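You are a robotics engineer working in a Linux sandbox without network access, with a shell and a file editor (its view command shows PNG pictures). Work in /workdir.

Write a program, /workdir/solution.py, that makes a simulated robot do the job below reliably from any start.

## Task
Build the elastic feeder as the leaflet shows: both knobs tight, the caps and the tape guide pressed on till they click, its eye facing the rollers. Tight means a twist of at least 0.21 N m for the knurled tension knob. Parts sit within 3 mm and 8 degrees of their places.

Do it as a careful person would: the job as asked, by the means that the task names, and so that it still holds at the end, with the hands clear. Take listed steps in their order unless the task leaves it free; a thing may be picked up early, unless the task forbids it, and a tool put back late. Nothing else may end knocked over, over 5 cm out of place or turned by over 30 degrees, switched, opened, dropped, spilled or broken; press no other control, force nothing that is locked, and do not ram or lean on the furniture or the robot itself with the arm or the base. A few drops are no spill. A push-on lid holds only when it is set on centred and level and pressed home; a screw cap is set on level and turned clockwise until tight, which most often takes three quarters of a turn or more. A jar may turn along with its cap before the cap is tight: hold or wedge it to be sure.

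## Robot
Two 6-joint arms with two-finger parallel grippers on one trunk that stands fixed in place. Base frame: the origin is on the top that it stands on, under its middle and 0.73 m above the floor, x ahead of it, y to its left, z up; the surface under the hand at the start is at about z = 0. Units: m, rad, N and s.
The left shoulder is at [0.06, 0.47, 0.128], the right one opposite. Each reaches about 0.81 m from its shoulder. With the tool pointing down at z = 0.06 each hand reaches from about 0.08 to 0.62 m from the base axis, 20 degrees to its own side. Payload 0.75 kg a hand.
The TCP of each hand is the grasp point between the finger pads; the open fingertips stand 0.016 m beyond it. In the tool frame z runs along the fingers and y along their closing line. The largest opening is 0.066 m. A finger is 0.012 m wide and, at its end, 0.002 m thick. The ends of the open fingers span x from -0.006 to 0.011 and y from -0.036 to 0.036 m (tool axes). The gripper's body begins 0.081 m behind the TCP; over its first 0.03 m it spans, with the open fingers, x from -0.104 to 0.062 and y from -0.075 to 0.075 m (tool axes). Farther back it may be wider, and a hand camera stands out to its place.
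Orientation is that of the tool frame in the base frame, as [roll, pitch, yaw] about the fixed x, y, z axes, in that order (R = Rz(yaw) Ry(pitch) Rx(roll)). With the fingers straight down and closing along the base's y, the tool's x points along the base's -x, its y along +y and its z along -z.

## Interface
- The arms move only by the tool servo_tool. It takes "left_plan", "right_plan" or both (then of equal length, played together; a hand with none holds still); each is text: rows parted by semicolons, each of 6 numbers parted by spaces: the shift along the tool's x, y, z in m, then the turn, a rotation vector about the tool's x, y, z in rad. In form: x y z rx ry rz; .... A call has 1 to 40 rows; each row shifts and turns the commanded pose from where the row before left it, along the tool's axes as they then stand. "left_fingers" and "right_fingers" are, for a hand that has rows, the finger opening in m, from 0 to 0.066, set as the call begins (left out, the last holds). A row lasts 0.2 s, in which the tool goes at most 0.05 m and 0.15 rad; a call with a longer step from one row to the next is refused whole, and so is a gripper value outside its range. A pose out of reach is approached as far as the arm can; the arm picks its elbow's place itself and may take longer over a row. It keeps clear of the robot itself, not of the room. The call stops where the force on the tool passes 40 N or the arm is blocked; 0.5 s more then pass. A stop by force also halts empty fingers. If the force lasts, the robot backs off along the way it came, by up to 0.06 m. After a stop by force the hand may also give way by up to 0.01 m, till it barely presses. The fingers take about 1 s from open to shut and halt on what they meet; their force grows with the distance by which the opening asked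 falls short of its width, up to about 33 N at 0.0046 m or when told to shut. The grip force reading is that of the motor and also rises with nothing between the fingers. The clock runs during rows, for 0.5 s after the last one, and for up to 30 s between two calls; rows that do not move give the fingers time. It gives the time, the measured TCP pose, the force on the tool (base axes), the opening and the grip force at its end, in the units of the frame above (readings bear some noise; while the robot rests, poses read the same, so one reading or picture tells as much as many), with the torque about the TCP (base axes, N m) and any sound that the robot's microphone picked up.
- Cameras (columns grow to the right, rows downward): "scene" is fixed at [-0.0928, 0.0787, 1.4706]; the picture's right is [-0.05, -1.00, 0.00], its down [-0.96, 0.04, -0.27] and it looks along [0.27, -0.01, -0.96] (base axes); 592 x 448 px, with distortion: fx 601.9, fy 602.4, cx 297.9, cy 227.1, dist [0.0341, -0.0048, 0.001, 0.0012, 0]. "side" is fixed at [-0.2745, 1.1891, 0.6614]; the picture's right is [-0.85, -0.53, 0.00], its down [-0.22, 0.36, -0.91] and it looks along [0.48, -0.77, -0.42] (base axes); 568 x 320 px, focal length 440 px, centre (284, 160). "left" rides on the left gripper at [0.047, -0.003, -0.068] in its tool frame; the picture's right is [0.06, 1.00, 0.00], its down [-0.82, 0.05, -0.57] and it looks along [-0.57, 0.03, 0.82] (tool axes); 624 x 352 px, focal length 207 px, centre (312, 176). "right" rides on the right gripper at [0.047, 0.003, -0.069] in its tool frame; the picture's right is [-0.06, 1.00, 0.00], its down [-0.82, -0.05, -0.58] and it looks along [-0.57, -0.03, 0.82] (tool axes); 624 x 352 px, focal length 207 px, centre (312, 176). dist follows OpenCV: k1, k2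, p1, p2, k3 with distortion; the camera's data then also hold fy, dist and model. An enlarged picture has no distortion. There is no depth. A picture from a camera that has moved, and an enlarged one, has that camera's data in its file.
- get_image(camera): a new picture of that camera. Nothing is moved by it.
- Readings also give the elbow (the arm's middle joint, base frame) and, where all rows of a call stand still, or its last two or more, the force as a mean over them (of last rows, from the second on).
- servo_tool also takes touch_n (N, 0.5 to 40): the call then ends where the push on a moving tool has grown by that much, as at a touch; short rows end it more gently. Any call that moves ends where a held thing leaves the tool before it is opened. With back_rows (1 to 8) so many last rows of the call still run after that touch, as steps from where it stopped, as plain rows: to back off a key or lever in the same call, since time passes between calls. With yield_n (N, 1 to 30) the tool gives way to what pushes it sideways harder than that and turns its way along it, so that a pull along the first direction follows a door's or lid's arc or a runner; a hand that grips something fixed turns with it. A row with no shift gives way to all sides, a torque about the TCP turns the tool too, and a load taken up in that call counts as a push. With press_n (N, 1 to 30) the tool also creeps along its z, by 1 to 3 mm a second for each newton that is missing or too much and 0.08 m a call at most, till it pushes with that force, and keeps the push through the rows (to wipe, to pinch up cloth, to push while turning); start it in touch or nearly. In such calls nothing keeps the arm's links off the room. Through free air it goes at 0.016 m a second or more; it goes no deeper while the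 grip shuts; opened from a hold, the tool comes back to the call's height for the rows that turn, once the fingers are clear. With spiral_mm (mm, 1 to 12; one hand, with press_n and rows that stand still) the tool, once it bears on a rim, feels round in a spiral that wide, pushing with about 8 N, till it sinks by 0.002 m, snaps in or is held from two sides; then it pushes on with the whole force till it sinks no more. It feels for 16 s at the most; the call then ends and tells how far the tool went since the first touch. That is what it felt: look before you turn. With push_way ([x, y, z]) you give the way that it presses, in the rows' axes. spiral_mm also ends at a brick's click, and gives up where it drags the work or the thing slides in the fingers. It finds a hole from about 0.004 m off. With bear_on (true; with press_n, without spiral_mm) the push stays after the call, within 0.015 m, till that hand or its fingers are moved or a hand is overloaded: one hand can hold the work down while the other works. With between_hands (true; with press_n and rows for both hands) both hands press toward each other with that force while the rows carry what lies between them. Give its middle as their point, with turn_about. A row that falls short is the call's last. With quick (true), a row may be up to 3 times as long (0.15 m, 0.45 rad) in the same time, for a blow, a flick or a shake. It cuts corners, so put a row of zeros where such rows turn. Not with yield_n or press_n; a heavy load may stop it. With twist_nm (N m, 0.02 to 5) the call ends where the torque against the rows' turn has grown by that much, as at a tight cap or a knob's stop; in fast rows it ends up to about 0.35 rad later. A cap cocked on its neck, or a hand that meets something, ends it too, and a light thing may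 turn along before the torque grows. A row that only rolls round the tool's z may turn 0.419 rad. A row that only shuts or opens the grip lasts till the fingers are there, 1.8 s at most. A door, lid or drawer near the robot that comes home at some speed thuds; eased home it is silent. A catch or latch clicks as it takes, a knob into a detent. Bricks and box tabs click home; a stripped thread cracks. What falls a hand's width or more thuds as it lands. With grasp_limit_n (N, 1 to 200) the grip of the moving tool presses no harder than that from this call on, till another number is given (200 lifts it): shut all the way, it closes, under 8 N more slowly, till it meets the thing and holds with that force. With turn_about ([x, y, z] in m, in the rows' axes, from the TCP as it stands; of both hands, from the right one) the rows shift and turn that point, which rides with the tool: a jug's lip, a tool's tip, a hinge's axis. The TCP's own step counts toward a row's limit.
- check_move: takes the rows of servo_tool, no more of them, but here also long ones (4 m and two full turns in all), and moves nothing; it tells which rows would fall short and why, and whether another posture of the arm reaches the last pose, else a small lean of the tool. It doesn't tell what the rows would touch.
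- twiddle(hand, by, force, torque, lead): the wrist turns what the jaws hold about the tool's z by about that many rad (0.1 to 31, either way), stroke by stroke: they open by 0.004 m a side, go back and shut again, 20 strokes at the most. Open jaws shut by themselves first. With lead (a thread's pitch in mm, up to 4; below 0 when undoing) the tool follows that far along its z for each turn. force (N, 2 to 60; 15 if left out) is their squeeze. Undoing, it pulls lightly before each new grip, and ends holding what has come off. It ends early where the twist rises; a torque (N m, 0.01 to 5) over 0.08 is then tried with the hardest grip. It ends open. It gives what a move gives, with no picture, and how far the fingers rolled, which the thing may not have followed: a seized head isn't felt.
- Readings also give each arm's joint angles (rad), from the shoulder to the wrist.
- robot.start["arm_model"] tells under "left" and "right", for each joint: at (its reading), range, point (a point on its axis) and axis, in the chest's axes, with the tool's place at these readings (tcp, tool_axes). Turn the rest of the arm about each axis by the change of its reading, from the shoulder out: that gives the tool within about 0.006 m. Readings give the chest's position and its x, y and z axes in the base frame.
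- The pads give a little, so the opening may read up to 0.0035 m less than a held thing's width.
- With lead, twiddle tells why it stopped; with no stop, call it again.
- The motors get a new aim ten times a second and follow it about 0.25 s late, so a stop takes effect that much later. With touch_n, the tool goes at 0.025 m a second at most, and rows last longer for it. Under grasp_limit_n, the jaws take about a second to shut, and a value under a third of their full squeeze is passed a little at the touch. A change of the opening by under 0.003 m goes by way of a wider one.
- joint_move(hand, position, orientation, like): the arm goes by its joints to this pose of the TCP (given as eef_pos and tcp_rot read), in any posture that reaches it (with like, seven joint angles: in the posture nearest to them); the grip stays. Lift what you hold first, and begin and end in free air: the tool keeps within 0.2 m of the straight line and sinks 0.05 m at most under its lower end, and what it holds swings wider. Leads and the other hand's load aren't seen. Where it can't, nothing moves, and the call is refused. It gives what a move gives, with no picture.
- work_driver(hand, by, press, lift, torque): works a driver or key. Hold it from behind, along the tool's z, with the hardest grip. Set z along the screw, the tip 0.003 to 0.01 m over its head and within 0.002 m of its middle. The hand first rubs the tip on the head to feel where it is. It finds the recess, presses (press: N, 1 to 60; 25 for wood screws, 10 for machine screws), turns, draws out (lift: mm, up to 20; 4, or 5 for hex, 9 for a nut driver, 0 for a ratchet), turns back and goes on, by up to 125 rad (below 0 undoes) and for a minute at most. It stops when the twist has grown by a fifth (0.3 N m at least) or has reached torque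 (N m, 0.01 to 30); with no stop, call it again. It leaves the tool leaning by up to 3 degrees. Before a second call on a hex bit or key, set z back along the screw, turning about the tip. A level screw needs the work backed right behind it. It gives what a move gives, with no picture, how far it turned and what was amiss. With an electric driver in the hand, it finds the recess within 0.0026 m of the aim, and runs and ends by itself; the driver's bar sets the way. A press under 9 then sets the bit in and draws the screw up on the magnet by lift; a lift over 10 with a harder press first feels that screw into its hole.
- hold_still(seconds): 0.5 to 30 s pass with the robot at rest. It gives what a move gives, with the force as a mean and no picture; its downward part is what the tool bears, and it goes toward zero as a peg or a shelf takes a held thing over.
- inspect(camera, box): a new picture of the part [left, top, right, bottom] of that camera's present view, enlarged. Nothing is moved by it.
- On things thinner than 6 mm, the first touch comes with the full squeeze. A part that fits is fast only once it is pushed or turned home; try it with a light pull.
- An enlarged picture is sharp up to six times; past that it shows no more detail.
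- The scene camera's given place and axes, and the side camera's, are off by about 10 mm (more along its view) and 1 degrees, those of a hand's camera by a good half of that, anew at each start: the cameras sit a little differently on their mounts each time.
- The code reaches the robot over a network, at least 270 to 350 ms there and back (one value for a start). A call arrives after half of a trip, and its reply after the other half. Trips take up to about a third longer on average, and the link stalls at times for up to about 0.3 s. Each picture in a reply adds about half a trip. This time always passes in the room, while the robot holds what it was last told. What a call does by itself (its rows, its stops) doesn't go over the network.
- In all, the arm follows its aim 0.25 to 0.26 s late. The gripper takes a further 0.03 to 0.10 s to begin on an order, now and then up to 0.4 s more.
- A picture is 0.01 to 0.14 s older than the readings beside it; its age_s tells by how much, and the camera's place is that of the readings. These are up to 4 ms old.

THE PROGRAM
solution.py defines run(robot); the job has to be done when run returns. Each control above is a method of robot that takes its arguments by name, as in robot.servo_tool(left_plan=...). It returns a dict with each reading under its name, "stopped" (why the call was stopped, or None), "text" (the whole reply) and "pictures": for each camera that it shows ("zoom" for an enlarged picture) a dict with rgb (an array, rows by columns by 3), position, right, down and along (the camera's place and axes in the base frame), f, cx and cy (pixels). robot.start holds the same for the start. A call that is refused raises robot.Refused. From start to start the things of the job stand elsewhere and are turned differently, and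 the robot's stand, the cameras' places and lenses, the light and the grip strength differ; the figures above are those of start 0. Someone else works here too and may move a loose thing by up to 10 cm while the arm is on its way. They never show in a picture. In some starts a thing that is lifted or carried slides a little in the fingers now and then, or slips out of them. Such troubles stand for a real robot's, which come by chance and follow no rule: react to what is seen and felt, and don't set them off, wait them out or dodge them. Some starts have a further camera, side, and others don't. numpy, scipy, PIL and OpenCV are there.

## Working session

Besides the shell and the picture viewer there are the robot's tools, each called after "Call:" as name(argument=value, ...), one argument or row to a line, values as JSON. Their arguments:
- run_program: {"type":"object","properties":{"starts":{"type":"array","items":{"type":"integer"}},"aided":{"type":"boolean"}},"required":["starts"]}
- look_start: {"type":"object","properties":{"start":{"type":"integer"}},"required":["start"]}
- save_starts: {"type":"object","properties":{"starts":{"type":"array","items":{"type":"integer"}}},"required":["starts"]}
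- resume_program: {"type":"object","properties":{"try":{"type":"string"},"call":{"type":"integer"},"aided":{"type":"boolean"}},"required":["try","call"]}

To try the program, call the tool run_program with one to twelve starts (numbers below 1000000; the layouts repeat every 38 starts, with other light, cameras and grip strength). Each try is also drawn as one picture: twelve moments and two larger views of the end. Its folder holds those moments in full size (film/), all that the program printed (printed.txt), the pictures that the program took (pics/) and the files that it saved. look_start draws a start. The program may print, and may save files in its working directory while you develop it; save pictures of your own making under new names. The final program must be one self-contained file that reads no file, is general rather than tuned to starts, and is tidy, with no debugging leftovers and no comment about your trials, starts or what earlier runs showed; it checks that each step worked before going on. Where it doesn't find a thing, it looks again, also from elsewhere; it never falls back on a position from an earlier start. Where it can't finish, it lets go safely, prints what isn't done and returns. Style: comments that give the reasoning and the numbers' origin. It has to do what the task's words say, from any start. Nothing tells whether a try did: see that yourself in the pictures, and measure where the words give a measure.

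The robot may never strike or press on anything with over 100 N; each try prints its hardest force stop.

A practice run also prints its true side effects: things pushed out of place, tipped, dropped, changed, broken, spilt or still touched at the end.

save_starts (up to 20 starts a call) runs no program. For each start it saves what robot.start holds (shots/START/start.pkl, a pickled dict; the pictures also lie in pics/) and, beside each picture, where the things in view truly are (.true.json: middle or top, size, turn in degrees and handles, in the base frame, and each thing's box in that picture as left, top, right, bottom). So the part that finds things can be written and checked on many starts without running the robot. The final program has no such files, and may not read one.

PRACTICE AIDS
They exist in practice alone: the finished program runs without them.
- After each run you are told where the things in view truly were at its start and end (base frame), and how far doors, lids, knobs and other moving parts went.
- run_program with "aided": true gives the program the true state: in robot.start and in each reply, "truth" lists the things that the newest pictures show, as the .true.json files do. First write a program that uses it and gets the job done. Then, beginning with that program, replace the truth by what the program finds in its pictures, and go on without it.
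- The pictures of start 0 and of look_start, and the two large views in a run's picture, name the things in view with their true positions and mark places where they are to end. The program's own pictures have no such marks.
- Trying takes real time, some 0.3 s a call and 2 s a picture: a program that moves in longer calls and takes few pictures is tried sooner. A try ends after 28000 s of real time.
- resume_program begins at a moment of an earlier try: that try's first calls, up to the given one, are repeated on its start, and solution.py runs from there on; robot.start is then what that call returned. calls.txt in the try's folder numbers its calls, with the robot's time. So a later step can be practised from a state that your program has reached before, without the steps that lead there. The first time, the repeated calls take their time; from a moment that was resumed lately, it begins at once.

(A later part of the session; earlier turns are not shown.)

```bash
cd /workdir && cat src/c_arm.py src/d_shapes.py
```

```text
# ---------------------------------------------------------------- self-calibration

# Each joint's gear has about this much play, which no calibration removes.
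PLAY = np.array([0.12, 0.06, 0.06, 0.12, 0.12, 0.13]) * DEG


class Calibration:
    """A Kalman filter over both arms' joint offsets, both hand cameras' mounts and the base's place.

    The readings are off by degrees, but by a steady angle in each joint, and every look at the base
    tells where the camera truly is.
    """
    START = {"left": 0, "right": 12}

    def __init__(self):
        arm = np.r_[np.array([1.5, 1.2, 1.2, 4, 2.5, 3]) * DEG, [7 * MM] * 3, [0.6 * DEG] * 3]
        self.x = np.zeros(27)
        self.covariance = np.diag(np.r_[arm, arm, 1, 1, 1] ** 2)
        self.given_mount = {}

    def offsets(self, side, x=None):
        return (self.x if x is None else x)[self.START[side]:][:6]

    def mount(self, side, x=None):
        return self.given_mount[side] @ small((self.x if x is None else x)[self.START[side] + 6:][:6])

    def camera(self, side, q, x=None):
        return forward(side, q + self.offsets(side, x)) @ self.mount(side, x)

    @property
    def base(self):
        return on_table(*self.x[24:])

    def place_base(self, place, spread):
        """Forgets where the base was and takes it to be at place (x, y, yaw), give or take spread."""
        self.x[24:] = place
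        self.covariance[24:], self.covariance[:, 24:] = 0, 0
        self.loosen_base(spread)

    def loosen_base(self, spread):
        self.covariance[24:, 24:] += np.diag(np.array([spread, spread, spread / BASE_HALF[0]]) ** 2)

    def expect_base(self, side, q):
        """The base's pose in this camera, its slope against the state, and the covariance from play."""
        def pose(x, play=0):
            return inverse(self.camera(side, q + play, x)) @ on_table(*x[24:])

        guess = pose(self.x)
        H = slope(lambda x: six_of(inverse(guess) @ pose(x)), self.x)
        G = H[:, self.START[side]:][:, :6] * PLAY
        return guess, H, G @ G.T + np.diag([0.1 * MM] * 3 + [0.02 * DEG] * 3) ** 2

    def update(self, miss, H, noise):
        gain = self.covariance @ H.T @ np.linalg.inv(H @ self.covariance @ H.T + noise)
        self.x = self.x + gain @ miss
        self.covariance = self.covariance - gain @ H @ self.covariance
        self.covariance = (self.covariance + self.covariance.T) / 2

    def see_base(self, side, q, picture, reach):
        """Learns from a picture of the base; returns where this camera sees it, or None."""
        guess, H, play = self.expect_base(side, q)
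        expected = H @ self.covariance @ H.T + play
        fit = fit_base(picture, guess, expected + np.diag([2 * MM, 2 * MM, 0, 0, 0, 0.5 * DEG]) ** 2, reach)
        if fit is None:
            return None
        pose, information, prior = fit
        # The fit leans on the guess; taking that pull out again leaves what the picture alone says.
        alone = np.linalg.inv(information + prior * 1e-3)
        step = six_of(inverse(guess) @ pose)
        miss = step + alone @ prior @ step
        surprise = miss @ np.linalg.solve(expected + alone, miss)
        if surprise > 25:
            # Far more than chance gives for six numbers: the base, which is loose, has moved.
            self.loosen_base(5 * MM)
        self.update(miss, H, alone + play)
        #D dbg('base', side, 'surprise %.1f' % surprise, (self.x[24:] * [1e3, 1e3, 1 / DEG]).round(1), (six_of(inverse(self.base) @ picture.pose @ pose) / np.repeat([MM, DEG], 3)).round(1))
        return pose


# ---------------------------------------------------------------- moving an arm

def friction_lag(q, direction):
    """How far each joint's reading stays from its command after a move in the given directions (+1, -1).

    The shoulder's and elbow's friction grows with the weight that they hold up, and they sag.
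    """
    elbow_arm = FOREARM * np.sin(q[1] + q[2])
    shoulder_arm = 0.306 * np.sin(q[1] + 0.2) + elbow_arm
    rising = np.array([-0.0024, 0.005, 0.0, -0.002, -0.002, -0.0037])
    falling = np.array([0.0024, 0.008 + 0.078 * shoulder_arm, 0.042 * elbow_arm, 0.002, 0.002, 0.0037])
    return np.where(direction > 0, rising, falling)


# A joint is only turned back for more than this, since crossing its friction costs some accuracy.
WORTH_TURNING = np.array([1, 3, 2, 0.3, 0.3, 0.3]) / 1000
# The joints' stiffness in N m per rad, from pressing on the base and on a tight knob.
STIFFNESS = np.array([61, 320, 280, 111, 53, 15])


class Arm:
    """Moves one arm in true poses: it allows for the readings' offsets and for the joints' friction.

    aim: the joint readings wanted. command: the robot's commanded pose, which the rows shift.
    trim: what this arm has been found to need on top of that (outward, sideways, up, roll).
    """

    def __init__(self, robot, side, calibration):
        self.robot, self.side, self.calibration = robot, side, calibration
        self.lens = Picture(robot.get_image(camera=side)["pictures"][side])
        start = forward(side, self.counted(robot.start["arm_model"][side]["at"]))
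        calibration.given_mount[side] = inverse(start) @ self.lens.pose
        self.sounds, self.woods = [], []
        self.direction, self.trim = np.ones(6), np.zeros(4)
        self.take(robot.start)
        self.lose_track()
        # What the hand holds, and the tool's pose in that part's frame.
        self.load, self.grip = None, None

    def counted(self, angles):
        """The third reading stands for no joint, and the left arm counts its waist and rolls the other way."""
        return np.delete(angles, 2) * ([-1, 1, 1, -1, 1, -1] if self.side == "left" else 1)

    def take(self, reply):
        self.reply, self.width = reply, reply[self.side + "_grip_width"]
        read = frame(reply[self.side + "_eef_pos"], Rotation.from_euler("xyz", reply[self.side + "_tcp_rot"]).as_matrix())
        # Pose and joints are about equally noisy, 0.3 mm at the hand.
        self.q = (joints_for(self.side, read) + self.counted(reply[self.side + "_joint angles"])) / 2
        self.sounds += re.findall("snap|pop", str(reply.get("heard")))
        self.hitch = reply.get("stopped") or "out of reach" in reply["text"] and "a pose was out of reach"

    def lose_track(self):
        """After a hitch the robot commands about the measured pose, but may have backed off by a centimetre."""
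        self.aim = self.farthest = self.q
        self.command, self.lost, self.landed = self.command_for(self.q), True, False

    @property
    def pose(self):
        return forward(self.side, self.q + self.calibration.offsets(self.side))

    @property
    def aimed_pose(self):
        return forward(self.side, self.aim + self.calibration.offsets(self.side))

    @property
    def twist(self):
        """The torque against a clockwise turn. It is the wrist motor's own, so it has little friction in it."""
        return -forward(self.side, self.q)[:3, 2] @ self.reply[self.side + "_torque"]

    @property
    def tip(self):
        """The point that matters, in the tool frame: the foot of a held part, else the TCP."""
        return inverse(self.grip)[:3, 3] if self.load else np.zeros(3)

    @property
    def give(self):
        """How far the joints' softness lets the tip shift sideways for each newton that pushes it up."""
        levers = slope(lambda q: apply(forward(self.side, q), self.tip), self.q)
        return levers / STIFFNESS @ levers[2] * [1, 1, 0]

    def holds(self, part):
        # The pads give, and a waist is narrower than the rim.
        return -6 * MM < self.width - 2 * part.shape.radius < 2 * MM

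    def readings_at(self, pose):
        return joints_for(self.side, pose) - self.calibration.offsets(self.side)

    def reaches(self, pose):
        q = self.readings_at(pose)
        return bool((q > JOINT_LOW).all() and (q < JOINT_HIGH).all())

    def command_for(self, aim):
        """The pose to command so that the joints come to rest at these readings."""
        command = forward(self.side, aim - friction_lag(aim, self.direction) + np.r_[np.zeros(5), self.trim[3]])
        return shifted(command, about_z(aim[0]) @ self.trim[:3])

    def path_through(self, poses, step, start=None):
        """Joint readings along straight lines through the poses; the wrist rolls the way that its range allows."""
        path, offsets = [self.aim if start is None else start], self.calibration.offsets(self.side)
        for pose in poses:
            first, last = path[-1], self.readings_at(pose)
            origin = forward(self.side, first + offsets)[:3, 3]
            count = int(max(np.linalg.norm(pose[:3, 3] - origin) / step, abs(last - first).max() / 0.11)) + 1
            for share in np.arange(1, count + 1) / count:
                between = forward(self.side, first + (last - first) * share + offsets)
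                between[:3, 3] = origin + (pose[:3, 3] - origin) * share
                path.append(np.clip(self.readings_at(between), JOINT_LOW - 0.04, JOINT_HIGH + 0.04))
        return path[1:]

    def aim_at(self, aim):
        """Makes these readings the aim and notes which joints turn back for them; returns the pose to command."""
        onward = (aim - self.farthest) * self.direction
        self.aim, self.farthest, self.landed = aim, np.where((onward > 0) | (onward < -WORTH_TURNING), aim, self.farthest), False
        self.direction = np.where(onward < -WORTH_TURNING, -self.direction, self.direction)
        return self.command_for(aim)

    def follow(self, path, fingers=None, rest=0, **options):
        """Plays a path of joint readings, each commanded ahead by its friction."""
        self.play([row for aim in path for row in self.rows_to(self.aim_at(aim))] + [np.zeros(6)] * rest, fingers, **options)

    def rows_to(self, command):
        step = six_of(inverse(self.command) @ command)
        count = int(max(np.linalg.norm(step[:3]) / 0.049, np.linalg.norm(step[3:]) / 0.149)) + 1
        if abs(step[:5]).max() < 2e-5:
            # A row that only rolls may be longer.
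            step[:5], count = 0, int(abs(step[5]) / 0.41) + 1
        self.command = command
        return [np.r_[turn_by(step[3:] * k / count).T @ step[:3], step[3:]] / count for k in range(count)]

    def play(self, rows, fingers=None, **options):
        if fingers is not None:
            options[self.side + "_fingers"] = float(np.clip(fingers, 0, 0.066))
        for first in range(0, len(rows), 40):
            plan = "; ".join(" ".join("%.6f" % v for v in row) for row in rows[first:first + 40])
            self.take(self.robot.servo_tool(**{self.side + "_plan": plan}, **options))
            #D note_move(self, self.reply, rows, options)
            if self.hitch:
                return self.lose_track()

    def go(self, pose, step, **options):
        self.follow(self.path_through([pose], step), **options)

    def set_fingers(self, opening):
        """Opens or shuts on the spot; five still rows give the fingers their second."""
        self.play([np.zeros(6)] * 5, opening)

    def push(self, force):
        """Leans on what is under the hand. Each joint aims past by its share, so no force goes sideways."""
        lever = slope(lambda q: forward(self.side, q + self.calibration.offsets(self.side))[2, 3:], self.aim)[0]
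        rows = [self.rows_to(self.command_for(self.aim - share * force * lever / STIFFNESS)) for share in (0.6, 0.8, 1)]
        self.play(sum(rows, []) + [np.zeros(6)] * 3)

    def ease(self):
        """Takes a push off by aiming at the height reached, with no joint turning back: that could pull."""
        self.farthest = self.readings_at(shifted(self.aimed_pose, UP * (self.pose - self.aimed_pose)[2, 3]))
        self.follow([self.farthest], rest=1)

    def miss(self, pose):
        """What the tip lacks to be where pose has it, in the trim's terms."""
        shift = apply(pose, self.tip) - apply(self.pose, self.tip)
        return np.r_[about_z(-self.aim[0]) @ shift, turn_of(inverse(self.pose) @ pose)[2]]

    def lower(self, pose):
        """A pose under the present one, leant about the tip by up to 2 degrees if that keeps the shoulder from turning back.

        A stretched arm sinks by its elbow while its shoulder lifts, and a lifting shoulder gives way to any push.
        """
        pivot = frame(apply(pose, self.tip), about_z(self.aim[0]))

        def leant(angle):
            return pivot @ frame(turn=about_y(angle)) @ inverse(pivot) @ pose

        shoulder = self.readings_at(pose)[1]
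        if shoulder >= self.aim[1]:
            return pose
        return leant(np.clip(0.01 * (self.aim[1] - shoulder) / (self.readings_at(leant(0.01))[1] - shoulder), -2 * DEG, 2 * DEG))

    def land(self, pose, way=(), fingers=None):
        """Comes to pose from above and from one side, always alike: then the hand stops within 0.3 mm of where
        it stopped before, while small corrections on the spot get lost in the joints' friction and play."""
        above = joints_for(self.side, shifted(pose, about_z(heading(pose[:3, 3] - SHOULDER[self.side])) @ [0, -6 * MM, 12 * MM]))
        # The shoulder has to come from above even where the elbow alone would do.
        above[1] = min(above[1], joints_for(self.side, pose)[1] - 0.01)
        above = forward(self.side, above)
        if way:
            self.follow(self.path_through([*way, above], 0.03), fingers, rest=1)
        else:
            self.jump(above)
        if not self.hitch:
            self.jump(pose)
        self.landed = not self.hitch
        # The shoulder sinks while it waits, so the height is learnt at once.
        self.trim[2] = np.clip(self.trim[2] + 0.8 * self.landed * self.miss(self.aimed_pose)[2], -0.012, 0.012)

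    def settle(self, pose, within):
        """Unless the hand is within that much of pose, lands there, mending the last miss; returns whether it moved."""
        outward, sideways, up, roll = self.miss(pose)
        # The roll counts as a length on the bridge.
        if np.linalg.norm([outward, sideways, roll * 0.03]) < within and abs(up) < 2.5 * MM \
                and np.linalg.norm(turn_of(inverse(self.pose) @ pose)) < 2 * DEG:
            return False
        self.trim = np.clip(self.trim + self.landed * self.miss(self.aimed_pose) * [0.9, 0.9, 0, 0.9], -0.02, 0.02)
        self.land(pose)
        return True

    def rise(self, by):
        self.go(shifted(self.aimed_pose, UP * by), step=0.015)

    def jump(self, pose):
        """Goes by the joints to pose, which over a few centimetres is straight enough.

        Rows each leave a little error in the robot's commanded pose; this sets it exactly.
        """
        command = self.aim_at(np.clip(self.readings_at(pose), JOINT_LOW - 0.04, JOINT_HIGH + 0.04))
        like = np.insert(self.counted(np.insert(joints_for(self.side, command), 2, 0)), 2, 0)
        try:
            self.take(self.robot.joint_move(hand=self.side, position=command[:3, 3].tolist(), like=like.tolist(),
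< truncated lines 299-328 >
...vstack([shape.foot, shape.foot + UP * shape.top]))
        at, size = self.lens.pixels(local), self.lens.size
        low, high = at.min(0), at.max(0)
        # Pictures stay sharp up to six times.
        half = np.clip((((high - low) / 2 + slack * self.lens.focal / local[:, 2].mean()) / size).max(), 1 / 12, 1 / 2) * size
        middle = np.clip((low + high) / 2, half, size - half)
        return self.look(np.r_[middle - half, middle + half].round())


class Overview:
    """The fixed camera over the table; its given pose is corrected once the hands know where the base is."""

    def __init__(self, robot):
        self.robot, self.correction, self.wood = robot, np.eye(4), None

    def look(self, box=None):
        if box is None:
            picture = Picture(self.robot.get_image(camera="scene")["pictures"]["scene"])
            wood = picture.wood_colour()
            self.wood = np.log(picture.rgb.mean((0, 1)) + 5) if wood is None else wood
        else:
            picture = Picture(self.robot.inspect(camera="scene", box=[int(v) for v in box])["pictures"]["zoom"])
        picture.pose = self.correction @ picture.pose
        picture.balance(self.wood)
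        #D note_picture(picture, None)
        return picture

    def tiles(self, whole, places):
        """Enlarged pictures that cover these places; they overlap by more than a part's size."""
        at, size, overlap = whole.project(places), whole.size / 2.6, 30
        at = at[whole.shows(at)]
        if len(at):
            low, high = at.min(0), np.maximum(at.max(0), at.min(0) + size)
            counts = np.ceil((high - low - overlap) / (size - overlap) - 1e-6).astype(int)
            for x in np.linspace(low[0], high[0] - size[0], counts[0]):
                for y in np.linspace(low[1], high[1] - size[1], counts[1]):
                    corner = np.minimum([x, y], whole.size - size)
                    if ((at > corner + overlap / 2) & (at < corner + size - overlap / 2)).all(1).any():
                        yield self.look(np.r_[corner, corner + size])


# ---------------------------------------------------------------- the parts' shapes

def ring(radius, height, count=48, at=(0, 0)):
    """Points round a level circle, with its directions and its outward sides."""
    angle = np.arange(count) * 2 * np.pi / count
    outward = np.stack([np.cos(angle), np.sin(angle), 0 * angle], 1)
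    return outward * np.reshape(radius, (-1, 1)) + np.outer(height, UP) + [*at, 0], np.cross(UP, outward), outward


def line(start, end, outward, count):
    start, end = np.asarray(start, float), np.asarray(end, float)
    points = start + (end - start) * (np.arange(count)[:, None] + 0.5) / count
    return points, np.tile(unit(end - start), (count, 1)), np.tile(outward, (count, 1))


def joined(edges):
    return [np.vstack(column) for column in zip(*edges)]


def upright_sides(profile, eye):
    """The two lines along which the eye sees past each longer upright stretch of a turned part's side."""
    edges = []
    for (radius, low), (_, high) in zip(profile, profile[1:]):
        for sign in (-1, 1) if high - low > 5 * MM and np.hypot(*eye[:2]) > 1.1 * radius else ():
            side = about_z(heading(eye) + sign * np.arccos(radius / np.hypot(*eye[:2])))[:, 0]
            edges.append(line(side * radius + UP * low, side * radius + UP * high, side, int((high - low) / (3 * MM))))
    return edges


class Round:
    """A turned part. Its frame is at the middle of its foot, z along its axis.

    profile: its corners (radius, height) in mm, from the foot up the side and in across the top to the bore or axis.
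    """
    yaws = [0.0]

    def __init__(self, colour, profile):
        self.colour, self.profile = colour, np.array(profile) * MM
        self.radius, self.height = self.profile.max(0)
        self.top, self.hole, self.rim = self.height, self.profile[-1, 0], self.profile[np.argmax(self.profile[:, 1]), 0]
        self.face = joined([ring(self.hole + (self.rim - self.hole) * share, self.height, 12) for share in (0.35, 0.75)])[0]
        self.bores, self.foot = np.array([[0, 0, self.height]]), ring(self.radius, 0, 24)[0]
        # The cross-section in cells of 0.1 mm, a little shrunk, tells which edges the part itself hides.
        section = np.zeros((800, 800), np.uint8)
        cv2.fillPoly(section, [np.round(np.vstack([self.profile, [self.hole, 0]]) / (0.1 * MM)).astype(np.int32)], 1)
        self.solid = cv2.erode(section, np.ones((3, 3), np.uint8)) > 0

    def covers(self, x, y, margin):
        return np.hypot(x, y) < self.radius + margin

    def unhidden(self, edges, eye):
        points = edges[0]
        rays = points[:, None] + unit(eye - points)[:, None] * np.geomspace(0.3 * MM, 0.06, 24)[:, None]
        cells = np.clip(np.array([rays[..., 2], np.hypot(rays[..., 0], rays[..., 1])]) / (0.1 * MM), 0, 799).round().astype(int)
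        return [column[~self.solid[tuple(cells)].any(1)] for column in edges]

    def silhouette(self, eye):
        return joined([ring(*limb(self.profile, ring(1, 0)[2] @ eye, eye[2]))] + upright_sides(self.profile, eye))

    def outline(self, eye):
        """The edges that show from afar: the silhouette, the near rim of the top, and the bore."""
        rim = ring(self.rim, self.height)
        edges = [self.silhouette(eye), [column[rim[2] @ eye > self.radius] for column in rim]]
        return joined(edges + ([ring(*self.profile[-1], 20)] if self.hole else []))

    def details(self, eye):
        """All the edges that show close up."""
        rings = [ring(radius, height, 48 if radius > 6 * MM else 24) for radius, height in self.profile if radius]
        return self.unhidden(joined(rings + upright_sides(self.profile, eye)), eye)


class Guide(Round):
    """The tape guide: a round body and, along its y, an eye of wire."""

    def __init__(self):
        super().__init__("yellow", [(9, 0), (9, 15.5), (9, 21.5), (7, 24.2), (0, 24.2)])
        self.top = 44.5 * MM
        # The wire hides the middle of the top, so the colour is taken at the shoulder.
        self.face = ring(7.5 * MM, 22 * MM, 16)[0]

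    @staticmethod
    def wire(eye):
        edges = []
        for ends in (((0, -7, 42.6), (0, 7, 42.6)), ((0, -7, 25.2), (0, 7, 25.2)), ((0, 11, 29), (0, 11, 39)), ((0, -11, 29), (0, -11, 39))):
            points, along, _ = line(*np.array(ends) * MM, UP, 10)
            side = unit(np.cross(along, points - eye))
            edges += [(points + side * sign * 1.2 * MM, along, side * sign) for sign in (-1, 1)]
        return joined(edges)


class Bridge:
    """The bar over the rollers; its holes lie along its y. Its sides mirror the table, so only its top is used."""
    colour, yaws = "metal", np.arange(0, 180, 6) * DEG
    half, height, top, hole, radius = np.array([11, 56]) * MM, 9 * MM, 9 * MM, 3.5 * MM, 11 * MM
    bores = np.array([(0, y, 9) for y in (-42, 0, 42)]) * MM
    face = np.array([(x, y, 9) for x in (-7, 7) for y in np.linspace(-52, 52, 12)]) * MM
    foot = np.array([(x, y, 0) for x in (-11, 0, 11) for y in np.linspace(-56, 56, 15)]) * MM

    def covers(self, x, y, margin):
        return (abs(x) < self.half[0] + margin) & (abs(y) < self.half[1] + margin)

    def silhouette(self, eye):
        x, y, z = *(self.half - 0.4 * MM), self.height - 0.2 * MM
        return joined([line((sign * x, 0.003 - y, z), (sign * x, y - 0.003, z), (sign, 0, 0), 28) for sign in (-1, 1)]
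                      + [line((0.003 - x, sign * y, z), (x - 0.003, sign * y, z), (0, sign, 0), 10) for sign in (-1, 1)])

    def outline(self, eye):
        return joined([self.silhouette(eye)] + [ring(self.hole, self.height - 0.6 * MM, 20, bore[:2]) for bore in self.bores])

    details = outline


def washer(radius, height, hole, bevel=0.6):
    return [(radius - bevel, 0), (radius, bevel), (radius, height - bevel), (radius - bevel, height),
            (hole + bevel, height), (hole, height - bevel)]


def reel(radius, height, hole, waist, flange, bevel=0.6):
    """A washer with a narrower waist between two flanges."""
    corners = washer(radius, height, hole, bevel)
    return corners[:2] + [(radius, flange), (waist, flange + 0.8), (waist, height - flange - 0.8), (radius, height - flange)] + corners[2:]


# Sizes as measured in enlarged pictures from the hands.
SHAPES = {
    "small roller": Round("white", reel(12, 30, 3.5, 10.8, 3)),
    "large roller": Round("orange", reel(16, 30, 3.5, 14.8, 3)),
    "bridge": Bridge(),
    "cap": Round("red", [(8, 0), (8, 13), (5, 17), (0, 17)]),
    "guide": Guide(),
    "pad": Round("red", washer(16, 8, 4.5)),
    "plate": Round("metal", washer(29, 9, 4.5)),
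    "spool": Round("card", reel(28, 51.2, 4.5, 26.5, 1.5, 0.2)),
    "collar": Round("blue", washer(13, 12, 4.5)),
    "knob": Round("black", [(14.9, 3.7), (14.55, 15), (4.4, 15)]),  # its narrow hub never shows from above
}
ORIENTED = ("bridge", "guide")  # all other parts are the same however they are turned


# ---------------------------------------------------------------- a shape in a picture

def seen_at(picture, poses, points):
    """Pixels of the same points for many poses of their thing in the camera."""
    return picture.pixels(points @ poses[:, :3, :3].transpose(0, 2, 1) + poses[:, None, :3, 3])


def edge_match(picture, poses, edges, coarse):
    """For each pose, 0 to 1: how well these edges lie on changes of colour, give or take coarse."""
    points, _, outward = edges
    pixel = poses[0, 2, 3] / picture.focal[0]
    gap = max(0.6 * coarse, 1.1 * pixel)
    image = picture.smoothed(gap / pixel / 2)
    inner, outer = (seen_at(picture, poses, points + outward * sign * gap) for sign in (-1, 1))
    change = np.linalg.norm(picture.sample(outer, image) - picture.sample(inner, image), axis=-1)
    return (change / (change + 1.5) * picture.shows(inner, 1) * picture.shows(outer, 1)).mean(1)


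def best_pose(picture, shape, guess, shifts, coarse):
    """Of the guess (thing in camera) with these shifts, the pose where outline and colours fit best, and its score."""
    poses = np.tile(guess, (len(shifts), 1, 1))
    poses[:, :3, 3] += shifts @ guess[:3, :3].T
    eye, colour = inverse(guess)[:3, 3], picture.likeness(shape.colour)
    points, _, outward = shape.silhouette(eye)
    score = edge_match(picture, poses, shape.outline(eye), coarse)
    face = seen_at(picture, poses, shape.face)
    score += picture.sample(face, colour).mean(1)
    score -= picture.sample(seen_at(picture, poses, points + outward * 3.5 * MM), colour).mean(1) * (0.3 if shape.colour == "card" else 1)
    if shape.hole and shape.colour != "black":
        # A bore looks unlike the top round it.
        unlike = picture.sample(face, picture.tint).mean(1) - picture.sample(seen_at(picture, poses, shape.bores), picture.tint).mean(1)
        score -= (0.8 if shape.colour == "card" else 0.4) * np.clip(1 - np.linalg.norm(unlike, axis=1) / 0.35, 0, 1)
    return poses[np.argmax(score)], score.max() / 2


def steps_of(*spans):
    """All steps small(six) made of these six spans' values."""
    return np.stack(np.meshgrid(*spans, indexing="ij"), -1).reshape(-1, 6).astype(float)


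def span(reach, step):
    return np.arange(-round(reach / step), round(reach / step) + 1) * step


def grid(reach, step, heights=(0,)):
    return steps_of(span(reach, step), span(reach, step), heights, 0, 0, 0)[:, :3]


def stepped(pose, steps):
    """The pose after each of many steps small(six)."""
    poses = np.tile(np.eye(4), (len(steps), 1, 1))
    poses[:, :3, 3], poses[:, :3, :3] = steps[:, :3], Rotation.from_rotvec(steps[:, 3:]).as_matrix()
    return pose @ poses


def crispness(picture, poses, edges, blur):
    """For each pose, 0 to 1: how well these edges lie on changes of colour that run their way, give or take blur."""
    middle = poses[len(poses) // 2]
    changes = picture.changes(max(1.0, blur * picture.focal[0] / middle[2, 3]))
    x, y = edge_normals(picture, middle, *edges)[1].T
    at = seen_at(picture, poses, edges[0])
    xx, xy, yy = np.moveaxis(picture.sample(at, changes), -1, 0)
    across = np.maximum(xx * x * x + 2 * xy * x * y + yy * y * y, 0)
    change = np.maximum(np.sqrt(across) - 1.5 * np.sqrt(np.maximum(xx + yy - across, 0)), 0)
    return (change / (change + 0.4)).sum(1) / np.maximum(picture.shows(at).sum(1), 0.7 * len(x))


def fit_shape(picture, shape, expected, steps, spread, pivot=np.eye(4)):
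    """The pose (thing in camera) near the expected one whose edges fit best, and its crispness.

    Poses are steps small(six) about pivot, a frame on the thing. The best few of the given steps are each refined
    by drawing others round them, again and again like the best of the last draw. A step beyond its likely spread
    costs a little score: one picture tells depth and lean poorly, so these stay unless the edges insist.
    """
    def poses(six):
        return stepped(expected @ pivot, six) @ inverse(pivot)

    def merit(six, edges, blur):
        return crispness(picture, poses(six), edges, blur) - 0.015 * np.log1p((six / spread) ** 2).sum(1)

    random, fits, spread = np.random.default_rng(0), [], np.maximum(spread, 1e-6)
    scores = merit(steps, shape.details(inverse(expected)[:3, 3]), 0.6 * MM)
    while len(fits) < 3 and scores.max() > 0:
        first = steps[np.argmax(scores)]
        scores[np.linalg.norm((poses(steps) - poses(first[None]))[:, :2, 3], axis=1) < 1.6 * MM] = 0
        edges = shape.details(inverse(poses(first[None])[0])[:3, 3])
        best = first + random.normal(size=(25, 6)) * np.minimum(spread, [0.7 * MM] * 3 + [0.02] * 3)
        for blur in np.array([0.5, 0.5, 0.3, 0.3, 0.3, 0.15, 0.15, 0.15, 0.15]) * MM:
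            draws = best.mean(0) + random.normal(size=(150, 25)) @ (best - best.mean(0)) / 4.5
            best = draws[np.argsort(-merit(draws, edges, blur))[:25]]
        step = best.mean(0)[None]
        fits.append((merit(step, edges, blur)[0], poses(step)[0], crispness(picture, poses(step), edges, blur)[0]))
    return max(fits, key=lambda fit: fit[0], default=(0, expected, 0.0))[1:]


def turn_to_eye(picture, pose, span):
    """The guide's pose (in the camera), turned about its axis by at most span so that its y lies along the eye."""
    poses = np.array([pose @ frame(turn=about_z(yaw)) for yaw in np.arange(-span, span, 1.5 * DEG)])
    return poses[np.argmax([edge_match(picture, T[None], Guide.wire(inverse(T)[:3, 3]), 0.8 * MM)[0] for T in poses])]


def winding_shade(picture, pose):
    """How bright a spool's winding is (about -1.4 black, -0.25 white), or None where its flange hides it."""
    eye, shape = inverse(pose)[:3, 3], SHAPES["spool"]
    if np.hypot(*eye[:2]) < shape.radius + 0.1 * eye[2]:
        return None
    points = np.array([about_z(heading(eye) + a)[:, 0] * 26 * MM + UP * z for a in (-0.2, 0, 0.2) for z in (0.014, 0.02, 0.026)])
    at = seen_at(picture, pose[None], points)
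    return float(np.median(picture.sample(at, picture.tint)[..., 2])) if picture.shows(at).all() else None
```

```bash
cd /workdir && sed -n 290,335p src/c_arm.py; cat src/e_find.py src/f_table.py
```

```text
    def jump(self, pose):
        """Goes by the joints to pose, which over a few centimetres is straight enough.

        Rows each leave a little error in the robot's commanded pose; this sets it exactly.
        """
        command = self.aim_at(np.clip(self.readings_at(pose), JOINT_LOW - 0.04, JOINT_HIGH + 0.04))
        like = np.insert(self.counted(np.insert(joints_for(self.side, command), 2, 0)), 2, 0)
        try:
            self.take(self.robot.joint_move(hand=self.side, position=command[:3, 3].tolist(), like=like.tolist(),
                                            orientation=Rotation.from_matrix(command[:3, :3]).as_euler("xyz").tolist()))
        except self.robot.Refused:
            # Rows get as near as the arm can.
            return self.play(self.rows_to(command))
        #D note_move(self, self.reply, [], {})
        self.command, self.lost = command, False
        if self.hitch:
            self.lose_track()

    def look(self, box=None):
        """A picture from this hand (box: a part of it, enlarged) with the camera's calibrated pose."""
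        if box is None:
            reply = self.robot.get_image(camera=self.side)
        else:
            reply = self.robot.inspect(camera=self.side, box=[int(v) for v in box])
        picture = Picture(reply["pictures"][self.side if box is None else "zoom"])
        # The arm creeps on after a move, so the joints are taken from the picture's own pose.
        self.q = joints_for(self.side, picture.pose @ inverse(self.calibration.given_mount[self.side]))
        picture.pose = self.calibration.camera(self.side, self.q)
        wood = picture.wood_colour() if box is None else None
        if wood is not None:
            self.woods.append(wood)
        picture.balance(np.median(self.woods, 0) if self.woods else np.log(picture.rgb.mean((0, 1)) + 5))
        #D note_picture(picture, self)
        return picture

    def zoom_on(self, shape, pose, slack):
        """An enlarged picture of a shape at this pose, with slack round it."""
        camera = self.calibration.camera(self.side, self.q)
        local = apply(inverse(camera) @ pose, np.vstack([shape.foot, shape.foot + UP * shape.top]))
        at, size = self.lens.pixels(local), self.lens.size
        low, high = at.min(0), at.max(0)
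        # Pictures stay sharp up to six times.
        half = np.clip((((high - low) / 2 + slack * self.lens.focal / local[:, 2].mean()) / size).max(), 1 / 12, 1 / 2) * size
        middle = np.clip((low + high) / 2, half, size - half)
        return self.look(np.r_[middle - half, middle + half].round())



# ---------------------------------------------------------------- finding things

# Where things may lie, as (x, y) from and to, and the cell of a view from above.
AREA, CELL = np.array([[0.0, -0.72], [0.74, 0.72]]), 2.5 * MM


def around(position, reach):
    return np.array([position[:2] - reach, position[:2] + reach])


def places_in(area, step):
    return np.stack(np.meshgrid(*[np.arange(a, b + step / 2, step) for a, b in area.T], [0.0]), -1).reshape(-1, 3)


def cells_shown(picture, area=AREA):
    """The grid of places on the table, within area, that covers this picture."""
    coarse = places_in(area, 0.02) + UP * 0.02
    local = apply(inverse(picture.pose), coarse)
    shown = coarse[picture.shows(picture.pixels(local), -20) & (local[:, 2] > 0.02)]
    if not len(shown):
        return None
    spans = [np.arange(a - 0.04, b + 0.04, CELL) for a, b in zip(shown.min(0)[:2], shown.max(0)[:2])]
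    return np.stack(np.meshgrid(*spans, [0.0], indexing="ij"), -1)[:, :, 0]


def stands_out(layer, covers, yaws, reach):
    """For each cell: how much more of layer lies on a shape centred there than round it, and the best yaw."""
    x, y = np.mgrid[-reach:reach + 1, -reach:reach + 1] * CELL
    scores = []
    for yaw in yaws:
        u, v = x * np.cos(yaw) + y * np.sin(yaw), y * np.cos(yaw) - x * np.sin(yaw)
        inside, beside = covers(u, v, -1 * MM), covers(u, v, 8 * MM) & ~covers(u, v, 2.5 * MM)
        scores.append(cv2.filter2D(layer, -1, inside / inside.sum() - beside / beside.sum(), borderType=cv2.BORDER_CONSTANT))
    return np.max(scores, 0), np.asarray(yaws)[np.argmax(scores, 0)]


def find_base(picture):
    """The base's place (x, y, yaw), as the green oblong of its size; its direction is still open."""
    cells = cells_shown(picture)
    layer = picture.sample(picture.project(cells + UP * BASE_TOP), picture.likeness("green"))
    score, yaw = stands_out(layer, lambda x, y, margin: (abs(x) < BASE_HALF[0] + margin) & (abs(y) < BASE_HALF[1] + margin),
                            np.arange(0, 180, 3) * DEG, 68)
    best = np.unravel_index(np.argmax(score), score.shape)
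    return np.r_[cells[best][:2], yaw[best]] if score[best] > 0.45 else None


def lettering(picture, pose):
    """Above 0 if the base (pose in the camera) lies as thought, below if half a turn round: its name is at -x, -y."""
    points = np.array([(x, y, BASE_TOP / MM) for y in (-55, -53, -51, -45, -43, -41) for x in range(-130, -36, 2)]) * MM
    verdict = 0
    for sign in (1, -1):
        at = seen_at(picture, pose[None], points * [sign, sign, 1])
        name, beside = picture.sample(at, picture.tint)[0, :, 2].reshape(2, -1)
        clear = picture.shows(at).reshape(2, -1).all(0) & (picture.sample(at, picture.likeness("green")).reshape(2, -1)[1] > 0.5)
        verdict += sign * np.clip(name - beside, -0.2, 0.5) @ clear / len(clear)
    return verdict


# The leaflet is an A3 card that leans back: how far its top is behind its lower edge, half its width, its height.
LEAFLET = np.array([0.153, 0.2125, 0.255])


def find_leaflet(pictures):
    """The frame at the middle of the leaflet's lower edge, from where card meets wood there and up its sides."""
    marks = [((0.03, across, 0.03), (-0.06, across, 0)) for across in np.linspace(-0.95, 0.95, 14)]
    marks += [((up, 0.97 * sign, up), (up, 1.04 * sign, up)) for up in np.linspace(0.03, 0.3, 6) for sign in (-1, 1)]
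    card, beside = np.array(marks).transpose(1, 0, 2) * LEAFLET
    places = np.array([on_table(x, y, yaw) for x in np.arange(0.35, 0.7, 0.01) for y in np.arange(-0.36, 0.36, 0.01)
                       for yaw in np.arange(-6, 7, 3) * DEG])
    score = 0
    for picture in pictures:
        poses = inverse(picture.pose) @ places
        score += (picture.sample(seen_at(picture, poses, card), picture.likeness("not wood"))
                  * picture.sample(seen_at(picture, poses, beside), picture.likeness("wood"))).mean(1)
    return places[np.argmax(score)] if score.max() > 0.6 else None


def find_parts(picture, kinds, level, area=AREA):
    """[(score, kind, pose)] for whatever looks like an upright part of these kinds; level(xy) is the height there."""
    cells, found = cells_shown(picture, area), []
    for kind in kinds if cells is not None else []:
        shape = SHAPES[kind]
        at = picture.project(cells + UP * shape.height)
        layer = picture.sample(at, picture.likeness(shape.colour))
        score, yaw = stands_out(layer, shape.covers, shape.yaws, 26 if kind == "bridge" else 15)
        if kind == "spool":
            # Card is nearly the colour of the wood; the dark bore in its middle marks a spool better.
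            light = picture.sample(at, picture.tint)[..., 2].copy()
            bore = cv2.blur(light, (9, 9)) - cv2.GaussianBlur(light, (0, 0), 0.8)
            score = np.minimum(bore, 1) * (cv2.blur(layer, (15, 15)) > 0.4)
        peaks = np.argwhere((score == cv2.dilate(score, np.ones((5, 5)))) & (score > 0.25))
        for i, j in sorted(peaks, key=lambda peak: -score[tuple(peak)])[:6]:
            guess = inverse(picture.pose) @ frame(cells[i, j] + UP * level(cells[i, j]), about_z(yaw[i, j]))
            pose, quality = max((best_pose(picture, shape, guess @ frame(turn=about_z(turn)), grid(10 * MM, 2 * MM), 2 * MM)
                                 for turn in (np.array([-3, 0, 3]) * DEG if kind == "bridge" else [0])), key=lambda fit: fit[1])
            pose, quality = best_pose(picture, shape, pose, grid(1.5 * MM, 0.75 * MM), 1.5 * MM)
            found.append((quality, kind, picture.pose @ pose))
    return found


# ---------------------------------------------------------------- the job, as the leaflet gives it

# The base's pins in its own frame, x toward the rollers: (x, y, radius, top) in mm, measured in close pictures.
PINS = {name: np.array(size) * MM for name, size in {
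    "front pin": (64, -42, 3, 60.5), "middle pin": (64, 0, 3, 52.5), "back pin": (64, 42, 3, 60.5), "end pin": (120, 0, 3, 26),
    "outer spindle": (-98, 12, 4, 104.5), "inner spindle": (-18, 12, 4, 104.5)}.items()}


class Step:
    """One part onto one pin. height: where its foot ends, in mm; the stack under it adds up to that."""

    def __init__(self, kind, pin, height, winding=None):
        self.kind, self.pin, self.winding = kind, pin, winding
        self.seat = frame((*PINS[pin][:2], height * MM))
        # Where the part first meets a pin: the bridge goes over the two taller ones first.
        self.entry = PINS["front pin" if kind == "bridge" else pin][3]
        # Where its foot comes to rest: a knob sinks only 3.2 mm, to the start of its thread.
        self.rest = self.entry - 3.2 * MM if kind == "knob" else height * MM
        self.clicks = kind in ("cap", "guide")

    def at(self, height):
        """The frame, on the base, of the part on its pin at this height."""
        return frame((*self.seat[:2, 3], height))

    def __str__(self):
        return "the %s on the %s" % (" ".join(filter(None, [self.winding, self.kind])), self.pin)


STEPS = [Step("small roller", "front pin", 13), Step("large roller", "middle pin", 13), Step("small roller", "back pin", 13),
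         Step("bridge", "middle pin", 43), Step("cap", "front pin", 52), Step("cap", "back pin", 52), Step("guide", "end pin", 13),
         Step("pad", "outer spindle", 13), Step("pad", "inner spindle", 13),
         Step("plate", "outer spindle", 21), Step("plate", "inner spindle", 21),
         Step("spool", "outer spindle", 30, "black"), Step("spool", "inner spindle", 30, "white"),
         Step("collar", "outer spindle", 82), Step("collar", "inner spindle", 82),
         Step("knob", "outer spindle", 94), Step("knob", "inner spindle", 94)]


class Part:
    def __init__(self, kind, pose, score):
        self.kind, self.shape, self.pose, self.score = kind, SHAPES[kind], pose, score
        self.step = None  # set from the moment that it heads for its pin
        self.shades = []
        self.crispness = 0.0  # of the last look at it in the hand
        self.silent_presses = 0

    @property
    def position(self):
        return self.pose[:3, 3]

    @property
    def winding(self):
        if not self.shades:
            return None
        return "black" if np.median(self.shades) < -0.9 else "white"

    def overlaps(self, other):
        for a, b in ((self, other), (other, self)):
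            x, y, _ = apply(inverse(a.pose), b.position)
            if a.shape.covers(x, y, b.shape.radius - 4 * MM):
                return True
        return False

    def seen(self, picture, pose):
        """Takes over a sighting (pose in the camera). Parts stand upright; only two have a direction."""
        if self.kind == "guide":
            pose = turn_to_eye(picture, pose, 90 * DEG)
        if self.kind == "spool":
            shade = winding_shade(picture, pose)
            self.shades += [] if shade is None else [shade]
        pose, yaw = picture.pose @ pose, heading(self.pose[:, 0])
        if self.kind in ORIENTED:
            # Half a turn changes nothing about them.
            yaw += wrap(2 * (heading(pose[:, 0]) - yaw)) / 2
        self.pose = frame((*pose[:2, 3], self.position[2]), about_z(yaw))


# ---------------------------------------------------------------- what stands in the way

class Relief:
    """The height of everything on the table, each thing widened by a margin."""
    CORNER, CELL = np.array([-0.3, -1.0]), 2 * MM

    def __init__(self, margin):
        self.margin, self.heights = margin, np.zeros((650, 1000), np.float32)

    def add_post(self, at, radius, top):
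        middle = (np.asarray(at[:2]) - self.CORNER) / self.CELL
        radius = (radius + self.margin) / self.CELL
        low, high = np.maximum(middle - radius, 0).astype(int), np.maximum(middle + radius + 2, 0).astype(int)
        window = self.heights[low[0]:high[0], low[1]:high[1]]
        i, j = np.indices(window.shape)
        np.maximum(window, top * (np.hypot(i + low[0] - middle[0], j + low[1] - middle[1]) <= radius), out=window)

    def add_block(self, pose, half, top):
        corners = apply(pose, np.array([[1, 1, 0], [1, -1, 0], [-1, -1, 0], [-1, 1, 0]]) * [*(half + self.margin), 0])
        layer = np.zeros_like(self.heights)
        cv2.fillConvexPoly(layer, np.round((corners[:, :2] - self.CORNER) / self.CELL)[:, ::-1].astype(np.int32), float(top))
        np.maximum(self.heights, layer, out=self.heights)

    def add_part(self, part, pose):
        if part.kind == "bridge":
            self.add_block(pose, part.shape.half, pose[2, 3] + part.shape.top)
        else:
            # The guide's eye is wider than its body.
            self.add_post(pose[:3, 3], 13 * MM if part.kind == "guide" else part.shape.radius, pose[2, 3] + part.shape.top)

    def cells(self, points):
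        return tuple(np.clip(np.round((points[:, :2] - self.CORNER) / self.CELL).astype(int), 0, np.array(self.heights.shape) - 1).T)

    def gaps(self, points):
        return points[:, 2] - self.heights[self.cells(points)]

    def headroom(self, points):
        """How far the lowest of these points is above what lies under it."""
        return self.gaps(points).min()

    def hides(self, point, eye):
        return self.headroom(point + unit(eye - point) * np.arange(0, min(0.6, np.linalg.norm(eye - point)), self.CELL)[:, None]) < 0


def lattice(xs, ys, z):
    return np.array([(x, y, z) for x in xs for y in ys], float) * MM


# The gripper's underside in the tool frame: the body, the camera's housing, the bracket opposite, the wrist.
BODY = np.vstack([lattice(np.linspace(-36, 36, 10), np.linspace(-75, 75, 19), -80),
                  lattice(np.linspace(38, 66, 5), np.linspace(-13, 13, 4), -61),
                  lattice(np.linspace(-106, -40, 9), np.linspace(-26, 26, 7), -85),
                  lattice(np.linspace(-115, 45, 9), np.linspace(-45, 45, 5), -150),
                  lattice(np.linspace(-50, 50, 5), np.linspace(-50, 50, 5), -220)])
# A finger's outer side: (z, from x, to x, thickness) in mm; it grows from the tip toward the body.
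FINGER = [(16, -3, 8, 3), (8, -6, 11, 6), (0, -8, 13, 10), (-10, -11, 16, 14), (-20, -14, 19, 18), (-40, -22, 25, 26), (-60, -25, 25, 26)]


def hand_points(*openings):
    fingers = [lattice(np.linspace(x0, x1, 5), [sign * (opening / MM / 2 + y) for sign in (-1, 1) for y in (1, thick)], z)
               for z, x0, x1, thick in FINGER for opening in openings]
    return np.vstack([BODY] + fingers)


# The score from which a sighting counts. The guide's wire and the spools' wood-like card lower theirs.
SURE = {kind: {"guide": 0.5, "spool": 0.66}.get(kind, 0.76) for kind in SHAPES}
# The crispness from which a close look counts.
CRISP = 0.33


class Table:
    """What is known of the things on the table."""

    def __init__(self, calibration):
        self.calibration, self.leaflet = calibration, None
        self.loose, self.fitted = [], []
        self.refuted = []  # sightings that a close look didn't bear out
        self.mishaps = []  # tool poses at which the present step has gone wrong

    def wanted(self, kind):
        return sum(step.kind == kind for step in STEPS) - sum(part.kind == kind for part in self.fitted)

    def missing(self):
        return [kind for kind in SHAPES if sum(part.kind == kind for part in self.loose) < self.wanted(kind)]

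    def assign(self, part, step):
        """Counts a part as fitted in this step or, with no step, as not fitted after all."""
        part.step = step
        self.fitted = [other for other in self.fitted if other is not part] + ([part] if step else [])

    def level(self, position):
        """The height of what a part here stands on."""
        return BASE_TOP if (abs(apply(inverse(self.calibration.base), position)[:2]) < BASE_HALF).all() else 0.0

    def relief(self, margin, without=()):
        relief, base = Relief(margin), self.calibration.base
        relief.add_block(base, BASE_HALF, BASE_TOP)
        for x, y, radius, top in PINS.values():
            relief.add_post(apply(base, [x, y, 0]), radius, top)
        for part in self.loose + self.fitted:
            if part not in without:
                relief.add_part(part, part.pose if part.step is None else base @ part.step.seat)
        # The robot's own pole and feet.
        relief.add_post((0.03, 0), 0.06, 0.04)
        relief.add_post((0.03, 0), 0.03, 1.0)
        for shoulder in SHOULDER.values():
            # The robot keeps its hands 0.1 m from a shoulder's axis.
            relief.add_post(shoulder, 0.1, 0.17)
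        if self.leaflet is not None:
            # A stair over the sloping card, and the prop behind it.
            back, half, high = LEAFLET
            for share in np.arange(0, 1, 1 / 12):
                front = share * back
                relief.add_block(self.leaflet @ frame((0.15 + front / 2, 0, 0)), np.array([0.15 - front / 2, half + 5 * MM]), high * (share + 1 / 12))
        return relief

    def absorb(self, picture, area=AREA, lenience=0.0):
        """Brings the list of loose parts up to date with what this picture shows of the area."""
        screen, eye = self.relief(1 * MM, self.loose), picture.pose[:3, 3]
        sightings = find_parts(picture, [kind for kind in SHAPES if self.wanted(kind)], self.level, area)
        taken = []
        for score, kind, pose in sorted(sightings, key=lambda sighting: -sighting[0]):
            new = Part(kind, pose, score)
            if score < SURE[kind] - lenience or screen.hides(apply(pose, UP * new.shape.height), eye) \
                    or any(new.overlaps(part) for part in taken) \
                    or any(part.kind == kind and new.overlaps(part) and score < part.score + 0.08 - 2 * lenience for part in self.refuted):
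                continue
            # A far view can be off by more than a small part's size.
            rivals = [part for part in self.loose if new.overlaps(part)
                      or part.kind == kind and part not in taken and np.linalg.norm(part.position - new.position) < 0.03]
            if any(part.kind != kind and part.score - SURE[part.kind] > score - SURE[kind] + 0.05 for part in rivals):
                continue
            part = next((part for part in rivals if part.kind == kind), None)
            if part is None:
                part = Part(kind, frame((0, 0, self.level(new.position))), score)
                #D dbg('new', kind, new.position[:2].round(3), round(score, 2), [p.kind for p in rivals])
            part.seen(picture, inverse(picture.pose) @ pose)
            part.score = max(part.score, score)
            self.loose = [other for other in self.loose if other not in rivals] + [part]
            taken.append(part)
        # A part is gone where bare wood shows all over its place.
        for part in [part for part in self.loose if part not in taken and part.kind != "spool"]:
            at = picture.project(apply(part.pose, grid(part.shape.radius + 6 * MM, 2 * MM, [part.shape.height])))[None]
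            if picture.shows(at).all() and picture.sample(at, picture.likeness("wood")).mean() > 0.95:
                #D dbg('gone', part.kind, part.position[:2].round(3))
                self.loose.remove(part)
```

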